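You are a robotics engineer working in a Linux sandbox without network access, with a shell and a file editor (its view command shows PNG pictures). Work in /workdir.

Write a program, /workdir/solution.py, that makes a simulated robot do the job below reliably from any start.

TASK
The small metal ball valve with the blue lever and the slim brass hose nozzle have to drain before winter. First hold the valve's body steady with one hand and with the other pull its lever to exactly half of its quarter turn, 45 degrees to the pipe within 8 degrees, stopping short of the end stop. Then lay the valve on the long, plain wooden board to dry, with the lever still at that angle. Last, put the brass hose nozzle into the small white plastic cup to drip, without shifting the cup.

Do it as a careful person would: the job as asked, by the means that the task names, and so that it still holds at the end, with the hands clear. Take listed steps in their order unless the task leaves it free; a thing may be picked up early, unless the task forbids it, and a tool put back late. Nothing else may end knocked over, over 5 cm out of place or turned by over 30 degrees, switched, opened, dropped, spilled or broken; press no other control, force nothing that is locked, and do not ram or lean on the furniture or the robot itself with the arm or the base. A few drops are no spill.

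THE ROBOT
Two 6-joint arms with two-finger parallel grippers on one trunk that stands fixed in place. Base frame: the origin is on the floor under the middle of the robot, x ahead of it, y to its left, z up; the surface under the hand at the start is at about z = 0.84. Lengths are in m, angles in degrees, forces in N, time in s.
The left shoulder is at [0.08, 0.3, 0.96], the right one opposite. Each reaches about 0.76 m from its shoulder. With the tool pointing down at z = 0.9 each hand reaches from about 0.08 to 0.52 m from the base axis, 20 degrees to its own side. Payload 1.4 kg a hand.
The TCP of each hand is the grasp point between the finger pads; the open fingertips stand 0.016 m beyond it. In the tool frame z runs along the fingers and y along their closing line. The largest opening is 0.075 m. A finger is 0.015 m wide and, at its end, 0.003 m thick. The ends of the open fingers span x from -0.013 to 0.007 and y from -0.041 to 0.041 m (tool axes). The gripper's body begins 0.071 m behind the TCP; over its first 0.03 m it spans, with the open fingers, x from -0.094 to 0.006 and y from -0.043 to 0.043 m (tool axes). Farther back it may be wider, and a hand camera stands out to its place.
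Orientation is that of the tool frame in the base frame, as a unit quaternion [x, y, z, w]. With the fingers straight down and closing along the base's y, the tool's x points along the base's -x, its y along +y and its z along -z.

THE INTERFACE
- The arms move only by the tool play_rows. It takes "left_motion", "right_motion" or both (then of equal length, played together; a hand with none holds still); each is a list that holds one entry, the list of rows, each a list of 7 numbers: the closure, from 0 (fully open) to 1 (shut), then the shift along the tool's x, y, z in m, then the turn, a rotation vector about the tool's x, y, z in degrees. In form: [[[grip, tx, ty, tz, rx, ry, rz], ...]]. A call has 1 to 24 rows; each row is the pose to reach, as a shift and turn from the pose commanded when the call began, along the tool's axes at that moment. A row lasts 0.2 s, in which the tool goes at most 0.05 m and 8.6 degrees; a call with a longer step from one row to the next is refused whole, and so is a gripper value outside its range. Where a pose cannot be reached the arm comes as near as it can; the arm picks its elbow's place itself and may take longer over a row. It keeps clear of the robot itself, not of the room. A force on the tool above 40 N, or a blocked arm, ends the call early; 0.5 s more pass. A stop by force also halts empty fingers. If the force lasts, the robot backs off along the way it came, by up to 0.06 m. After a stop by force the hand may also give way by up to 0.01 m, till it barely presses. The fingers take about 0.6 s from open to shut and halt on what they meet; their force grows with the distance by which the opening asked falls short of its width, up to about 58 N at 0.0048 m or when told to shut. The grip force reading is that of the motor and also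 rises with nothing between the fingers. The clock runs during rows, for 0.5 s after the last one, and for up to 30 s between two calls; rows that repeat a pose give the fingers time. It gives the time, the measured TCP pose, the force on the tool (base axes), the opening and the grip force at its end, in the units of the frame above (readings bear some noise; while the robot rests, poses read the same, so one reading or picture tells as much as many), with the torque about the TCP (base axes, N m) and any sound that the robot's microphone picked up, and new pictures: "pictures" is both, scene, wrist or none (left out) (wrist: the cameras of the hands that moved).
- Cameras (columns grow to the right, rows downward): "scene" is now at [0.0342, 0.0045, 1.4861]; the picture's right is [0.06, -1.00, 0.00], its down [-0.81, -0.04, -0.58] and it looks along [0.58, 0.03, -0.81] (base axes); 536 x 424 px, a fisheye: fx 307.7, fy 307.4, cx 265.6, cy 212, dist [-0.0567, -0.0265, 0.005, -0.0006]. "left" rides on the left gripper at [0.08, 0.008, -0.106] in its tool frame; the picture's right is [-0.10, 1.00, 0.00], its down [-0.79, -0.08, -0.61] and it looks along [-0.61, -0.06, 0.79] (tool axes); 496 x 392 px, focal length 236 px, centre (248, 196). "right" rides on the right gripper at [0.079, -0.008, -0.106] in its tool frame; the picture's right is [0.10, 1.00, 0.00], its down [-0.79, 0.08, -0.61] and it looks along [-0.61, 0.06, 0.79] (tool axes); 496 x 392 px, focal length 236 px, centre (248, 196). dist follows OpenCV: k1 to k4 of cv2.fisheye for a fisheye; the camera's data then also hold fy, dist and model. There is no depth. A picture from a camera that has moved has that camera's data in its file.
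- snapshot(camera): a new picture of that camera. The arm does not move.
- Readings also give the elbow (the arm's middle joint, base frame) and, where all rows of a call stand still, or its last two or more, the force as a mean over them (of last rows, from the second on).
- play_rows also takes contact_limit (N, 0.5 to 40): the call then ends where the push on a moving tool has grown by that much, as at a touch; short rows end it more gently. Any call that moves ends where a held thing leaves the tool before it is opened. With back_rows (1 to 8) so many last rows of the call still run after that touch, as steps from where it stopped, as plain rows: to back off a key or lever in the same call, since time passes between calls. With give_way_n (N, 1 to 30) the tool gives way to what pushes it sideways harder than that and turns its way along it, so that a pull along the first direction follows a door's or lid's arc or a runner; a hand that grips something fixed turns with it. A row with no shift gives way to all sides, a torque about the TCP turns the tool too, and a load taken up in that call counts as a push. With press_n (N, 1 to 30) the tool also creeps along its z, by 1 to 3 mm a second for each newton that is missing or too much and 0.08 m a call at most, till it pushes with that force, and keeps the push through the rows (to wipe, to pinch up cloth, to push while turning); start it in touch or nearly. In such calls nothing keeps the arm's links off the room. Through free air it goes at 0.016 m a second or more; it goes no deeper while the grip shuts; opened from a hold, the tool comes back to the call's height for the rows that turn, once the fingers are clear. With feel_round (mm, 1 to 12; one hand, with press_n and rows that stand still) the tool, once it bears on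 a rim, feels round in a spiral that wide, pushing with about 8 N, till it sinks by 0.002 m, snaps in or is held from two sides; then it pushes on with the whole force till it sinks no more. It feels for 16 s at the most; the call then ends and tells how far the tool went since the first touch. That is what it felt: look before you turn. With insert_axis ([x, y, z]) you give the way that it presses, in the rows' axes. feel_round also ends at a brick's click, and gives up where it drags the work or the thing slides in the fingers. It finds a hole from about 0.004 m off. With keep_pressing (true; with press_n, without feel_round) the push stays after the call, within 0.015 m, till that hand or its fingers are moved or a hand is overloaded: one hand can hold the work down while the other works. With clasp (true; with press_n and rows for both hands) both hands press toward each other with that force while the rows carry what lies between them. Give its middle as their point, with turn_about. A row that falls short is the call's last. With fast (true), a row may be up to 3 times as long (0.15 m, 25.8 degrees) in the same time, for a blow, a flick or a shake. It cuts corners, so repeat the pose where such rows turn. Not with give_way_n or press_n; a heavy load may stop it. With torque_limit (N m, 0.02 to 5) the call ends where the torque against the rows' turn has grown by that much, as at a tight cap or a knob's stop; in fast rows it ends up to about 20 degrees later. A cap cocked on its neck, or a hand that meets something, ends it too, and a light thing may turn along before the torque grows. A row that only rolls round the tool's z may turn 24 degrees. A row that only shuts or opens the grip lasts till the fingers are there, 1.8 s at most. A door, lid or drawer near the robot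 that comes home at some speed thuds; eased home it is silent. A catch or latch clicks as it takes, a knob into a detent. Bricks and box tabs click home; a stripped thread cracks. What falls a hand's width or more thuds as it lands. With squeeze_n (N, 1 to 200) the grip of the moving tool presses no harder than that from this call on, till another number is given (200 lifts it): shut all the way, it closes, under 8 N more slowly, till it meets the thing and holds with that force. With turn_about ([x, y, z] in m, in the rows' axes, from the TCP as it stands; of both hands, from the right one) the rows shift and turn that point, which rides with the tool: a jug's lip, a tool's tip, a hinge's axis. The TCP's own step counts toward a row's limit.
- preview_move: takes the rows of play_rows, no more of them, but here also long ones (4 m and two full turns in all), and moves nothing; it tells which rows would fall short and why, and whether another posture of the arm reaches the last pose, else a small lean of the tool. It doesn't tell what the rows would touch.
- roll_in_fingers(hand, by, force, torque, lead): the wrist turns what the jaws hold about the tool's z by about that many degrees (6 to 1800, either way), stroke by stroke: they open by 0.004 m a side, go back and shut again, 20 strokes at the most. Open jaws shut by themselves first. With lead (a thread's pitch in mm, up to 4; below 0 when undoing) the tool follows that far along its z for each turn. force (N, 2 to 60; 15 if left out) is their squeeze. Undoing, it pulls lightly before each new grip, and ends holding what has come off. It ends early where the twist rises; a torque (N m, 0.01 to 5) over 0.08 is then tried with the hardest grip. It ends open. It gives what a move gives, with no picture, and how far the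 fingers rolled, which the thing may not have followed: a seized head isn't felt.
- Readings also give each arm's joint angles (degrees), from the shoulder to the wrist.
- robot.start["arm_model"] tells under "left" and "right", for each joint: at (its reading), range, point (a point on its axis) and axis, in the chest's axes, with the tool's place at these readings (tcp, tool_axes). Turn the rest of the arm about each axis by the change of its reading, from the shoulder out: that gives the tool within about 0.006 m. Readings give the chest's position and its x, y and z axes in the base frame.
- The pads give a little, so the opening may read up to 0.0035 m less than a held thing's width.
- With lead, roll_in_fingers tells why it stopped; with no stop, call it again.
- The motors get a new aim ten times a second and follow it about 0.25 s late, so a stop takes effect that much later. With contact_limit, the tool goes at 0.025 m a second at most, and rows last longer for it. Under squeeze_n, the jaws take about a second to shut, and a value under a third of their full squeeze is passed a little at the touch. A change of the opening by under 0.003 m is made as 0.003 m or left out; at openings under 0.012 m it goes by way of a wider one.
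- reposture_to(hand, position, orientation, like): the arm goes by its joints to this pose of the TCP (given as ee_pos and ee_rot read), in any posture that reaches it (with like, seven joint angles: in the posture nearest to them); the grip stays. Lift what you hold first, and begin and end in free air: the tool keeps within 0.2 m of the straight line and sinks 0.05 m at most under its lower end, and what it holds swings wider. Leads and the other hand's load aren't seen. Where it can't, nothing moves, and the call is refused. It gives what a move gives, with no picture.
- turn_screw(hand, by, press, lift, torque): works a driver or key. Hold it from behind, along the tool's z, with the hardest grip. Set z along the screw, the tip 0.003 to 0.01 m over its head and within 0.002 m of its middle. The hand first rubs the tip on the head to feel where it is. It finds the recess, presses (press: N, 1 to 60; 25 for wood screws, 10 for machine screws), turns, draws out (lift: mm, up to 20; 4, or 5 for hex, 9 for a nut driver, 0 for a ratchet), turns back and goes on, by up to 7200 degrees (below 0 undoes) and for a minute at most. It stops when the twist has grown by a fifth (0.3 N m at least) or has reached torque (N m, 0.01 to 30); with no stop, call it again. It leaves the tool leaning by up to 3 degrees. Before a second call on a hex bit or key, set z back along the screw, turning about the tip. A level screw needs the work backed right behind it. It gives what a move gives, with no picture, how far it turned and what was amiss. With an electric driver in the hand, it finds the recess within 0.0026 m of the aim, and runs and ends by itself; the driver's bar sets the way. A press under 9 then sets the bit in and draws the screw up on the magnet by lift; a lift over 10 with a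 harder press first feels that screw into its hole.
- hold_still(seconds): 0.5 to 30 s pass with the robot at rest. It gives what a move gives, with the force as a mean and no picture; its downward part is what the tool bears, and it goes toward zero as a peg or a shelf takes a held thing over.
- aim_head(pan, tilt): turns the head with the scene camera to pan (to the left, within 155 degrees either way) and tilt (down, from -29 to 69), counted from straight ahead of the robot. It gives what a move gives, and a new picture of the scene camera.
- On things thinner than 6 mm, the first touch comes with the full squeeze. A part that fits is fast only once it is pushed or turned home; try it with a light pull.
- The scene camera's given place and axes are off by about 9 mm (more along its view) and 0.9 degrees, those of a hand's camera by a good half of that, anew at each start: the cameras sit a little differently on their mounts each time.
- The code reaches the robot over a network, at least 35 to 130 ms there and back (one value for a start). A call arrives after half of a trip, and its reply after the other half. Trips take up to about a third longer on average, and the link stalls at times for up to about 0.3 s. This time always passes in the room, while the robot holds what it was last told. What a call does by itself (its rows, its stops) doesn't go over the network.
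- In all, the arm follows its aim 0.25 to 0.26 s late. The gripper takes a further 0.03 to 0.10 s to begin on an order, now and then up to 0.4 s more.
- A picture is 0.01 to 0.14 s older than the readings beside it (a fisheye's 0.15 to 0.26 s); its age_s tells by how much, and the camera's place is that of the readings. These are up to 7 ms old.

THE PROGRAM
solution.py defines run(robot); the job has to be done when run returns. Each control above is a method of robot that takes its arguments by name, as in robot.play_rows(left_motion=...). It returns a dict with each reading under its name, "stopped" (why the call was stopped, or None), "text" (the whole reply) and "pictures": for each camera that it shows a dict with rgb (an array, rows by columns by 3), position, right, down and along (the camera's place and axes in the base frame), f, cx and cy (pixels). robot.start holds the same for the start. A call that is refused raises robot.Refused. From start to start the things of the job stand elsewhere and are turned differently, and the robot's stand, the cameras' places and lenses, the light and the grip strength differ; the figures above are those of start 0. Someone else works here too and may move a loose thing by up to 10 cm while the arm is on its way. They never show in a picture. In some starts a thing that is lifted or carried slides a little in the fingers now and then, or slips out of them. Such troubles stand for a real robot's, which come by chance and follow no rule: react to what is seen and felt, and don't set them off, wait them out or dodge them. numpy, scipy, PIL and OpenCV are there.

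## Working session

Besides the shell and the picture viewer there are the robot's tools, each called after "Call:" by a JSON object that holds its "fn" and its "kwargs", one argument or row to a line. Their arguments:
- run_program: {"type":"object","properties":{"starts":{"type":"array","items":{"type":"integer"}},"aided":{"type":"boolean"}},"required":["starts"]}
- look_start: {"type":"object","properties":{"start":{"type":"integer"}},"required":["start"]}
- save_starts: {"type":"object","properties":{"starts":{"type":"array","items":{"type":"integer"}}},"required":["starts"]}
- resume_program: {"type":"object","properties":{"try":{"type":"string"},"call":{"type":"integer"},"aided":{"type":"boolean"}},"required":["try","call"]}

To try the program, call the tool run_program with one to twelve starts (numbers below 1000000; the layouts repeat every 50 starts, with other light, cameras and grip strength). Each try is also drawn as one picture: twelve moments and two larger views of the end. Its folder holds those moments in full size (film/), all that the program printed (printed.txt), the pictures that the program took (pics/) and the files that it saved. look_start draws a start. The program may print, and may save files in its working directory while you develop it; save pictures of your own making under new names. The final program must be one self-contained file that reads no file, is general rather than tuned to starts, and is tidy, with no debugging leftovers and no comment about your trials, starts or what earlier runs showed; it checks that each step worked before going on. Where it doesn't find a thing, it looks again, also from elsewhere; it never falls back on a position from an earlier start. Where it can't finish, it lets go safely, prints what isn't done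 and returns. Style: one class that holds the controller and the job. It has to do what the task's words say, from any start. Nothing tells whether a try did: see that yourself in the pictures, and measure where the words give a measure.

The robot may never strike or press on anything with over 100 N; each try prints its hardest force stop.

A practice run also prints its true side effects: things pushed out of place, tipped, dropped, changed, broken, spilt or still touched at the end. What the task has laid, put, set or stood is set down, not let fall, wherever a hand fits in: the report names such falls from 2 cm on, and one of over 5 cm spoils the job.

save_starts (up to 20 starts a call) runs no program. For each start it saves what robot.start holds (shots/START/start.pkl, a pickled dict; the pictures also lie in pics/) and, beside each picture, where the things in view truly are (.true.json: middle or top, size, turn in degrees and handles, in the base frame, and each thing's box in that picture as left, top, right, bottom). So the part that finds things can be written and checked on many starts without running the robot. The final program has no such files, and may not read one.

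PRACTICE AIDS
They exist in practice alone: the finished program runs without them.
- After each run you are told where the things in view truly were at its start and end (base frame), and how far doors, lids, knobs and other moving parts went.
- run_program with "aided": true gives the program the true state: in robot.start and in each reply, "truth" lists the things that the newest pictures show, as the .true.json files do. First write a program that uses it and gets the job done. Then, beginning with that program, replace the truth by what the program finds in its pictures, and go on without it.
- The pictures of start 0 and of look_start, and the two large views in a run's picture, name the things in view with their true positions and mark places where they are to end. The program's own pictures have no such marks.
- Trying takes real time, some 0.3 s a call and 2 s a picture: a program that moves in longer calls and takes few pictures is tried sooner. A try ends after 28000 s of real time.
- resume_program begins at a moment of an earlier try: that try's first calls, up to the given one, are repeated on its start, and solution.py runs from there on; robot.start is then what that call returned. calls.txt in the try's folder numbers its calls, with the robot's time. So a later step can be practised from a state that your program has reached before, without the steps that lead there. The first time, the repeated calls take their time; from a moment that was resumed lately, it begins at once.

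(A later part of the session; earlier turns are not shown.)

View /workdir/pics/m.png

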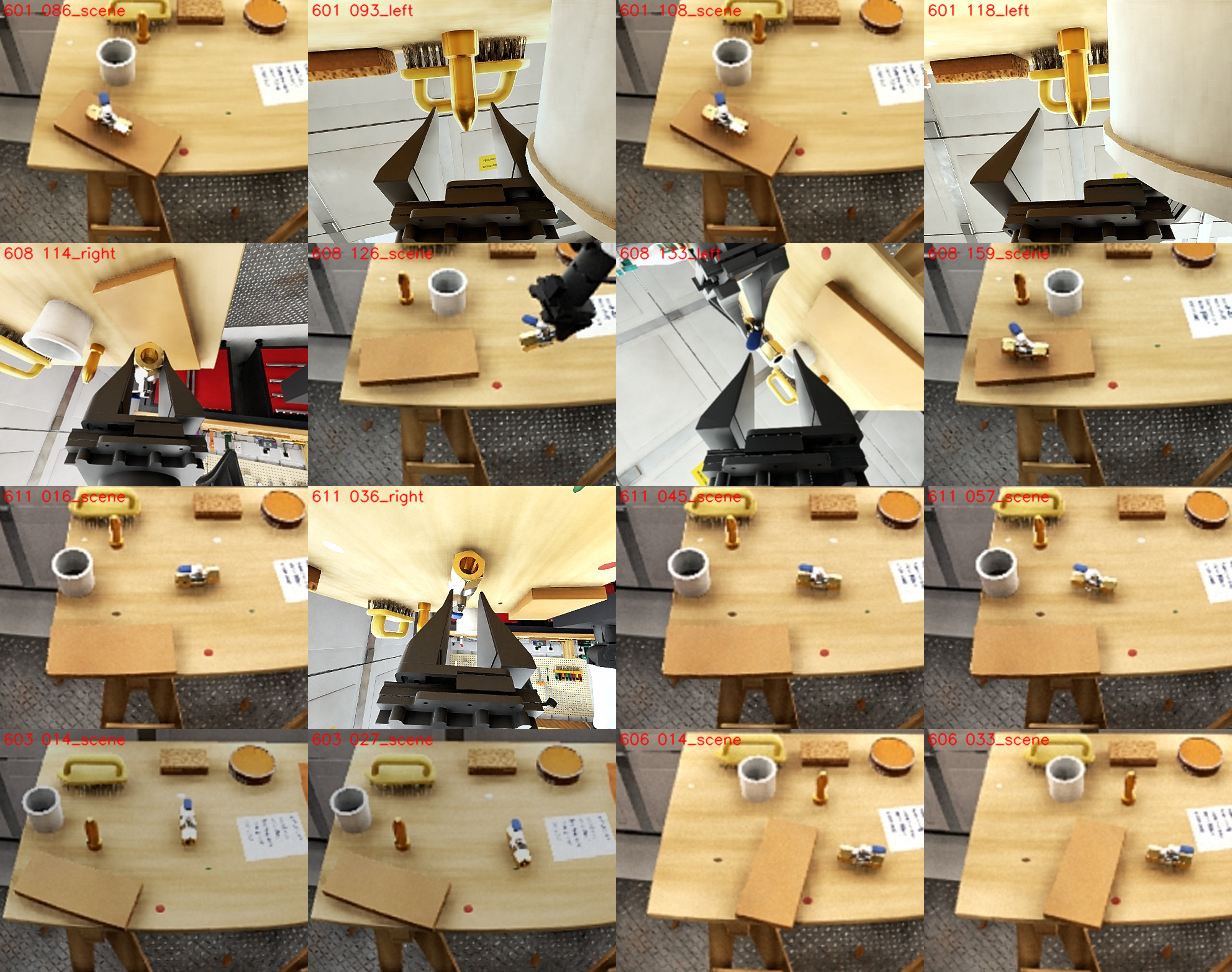

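```bash
cd /workdir && cmp solution.py dev/clean_v10.py && echo identical && python3 -m py_compile solution.py && echo compiles && wc -l solution.py && grep -nE "open\(|pickle|imwrite|imread|truth|np\.load|np\.save|debug|DEBUG" solution.py; grep -nE "^class |^def " solution.py; ls -d */ | head -30; ls -dt tries/* 2>/dev/null | head -15
```

```text
identical
compiles
1394 solution.py
27:def frame(place=(0, 0, 0), axes=np.eye(3)):
35:def shift(x=0.0, y=0.0, z=0.0):
39:def turn(axis, angle):
45:def tool(heading, tilt):
50:def apply(pose, points):
55:def rotation_vector(pose):
59:def from_vectors(place, rotation):
63:def bearing(vector):
67:def steepened(hand, most):
72:def wrap(angle):
76:def grid(*ranges):
86:def lathe(*profile, sides=24):
92:def block(xs, ys, zs):
96:def convex_parts(name, lever):
114:def shape(name, lever=0):
141:def rolled(angle):
146:def fallen(name, lever):
161:def camera_pose(picture):
166:def prepare(picture):
194:def only_changes(picture, earlier):
207:def discounted(picture, name, places):
216:def project(picture, points):
226:def sample(image, pixels):
231:def hidden(points, eye, planes):
238:def outline(picture, model, pose):
261:def edge_evidence(picture, model, pixels, normals, tinted, blur=0.7):
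276:def match(picture, model, pose, moves=np.zeros((1, 3)), blur=0.7):
293:def refine(picture, model, pose, prior, spread, reaches):
324:def search(picture, model, poses, reach, spread, keep=6, normal=(0, 0, 1)):
344:def search_table(picture, model, rests, support):
355:def fit_lever(picture, pose):
374:def shoulder(hand):
378:def joints_for(hand, poses):
398:def poses_for(hand, angles):
405:def eased(hand, pose, spare=0.008):
413:def unstretched(hand, grasp):
419:def hand_parts(opening):
430:def standoff(grasp, back):
435:def distance_to(name, pose, points):
445:def strain(room):
450:def camera_offset(picture, camera):
483:class Job:
1393:def run(robot):
__pycache__/
dev/
pics/
runs/
shots/
src/
start0/
```

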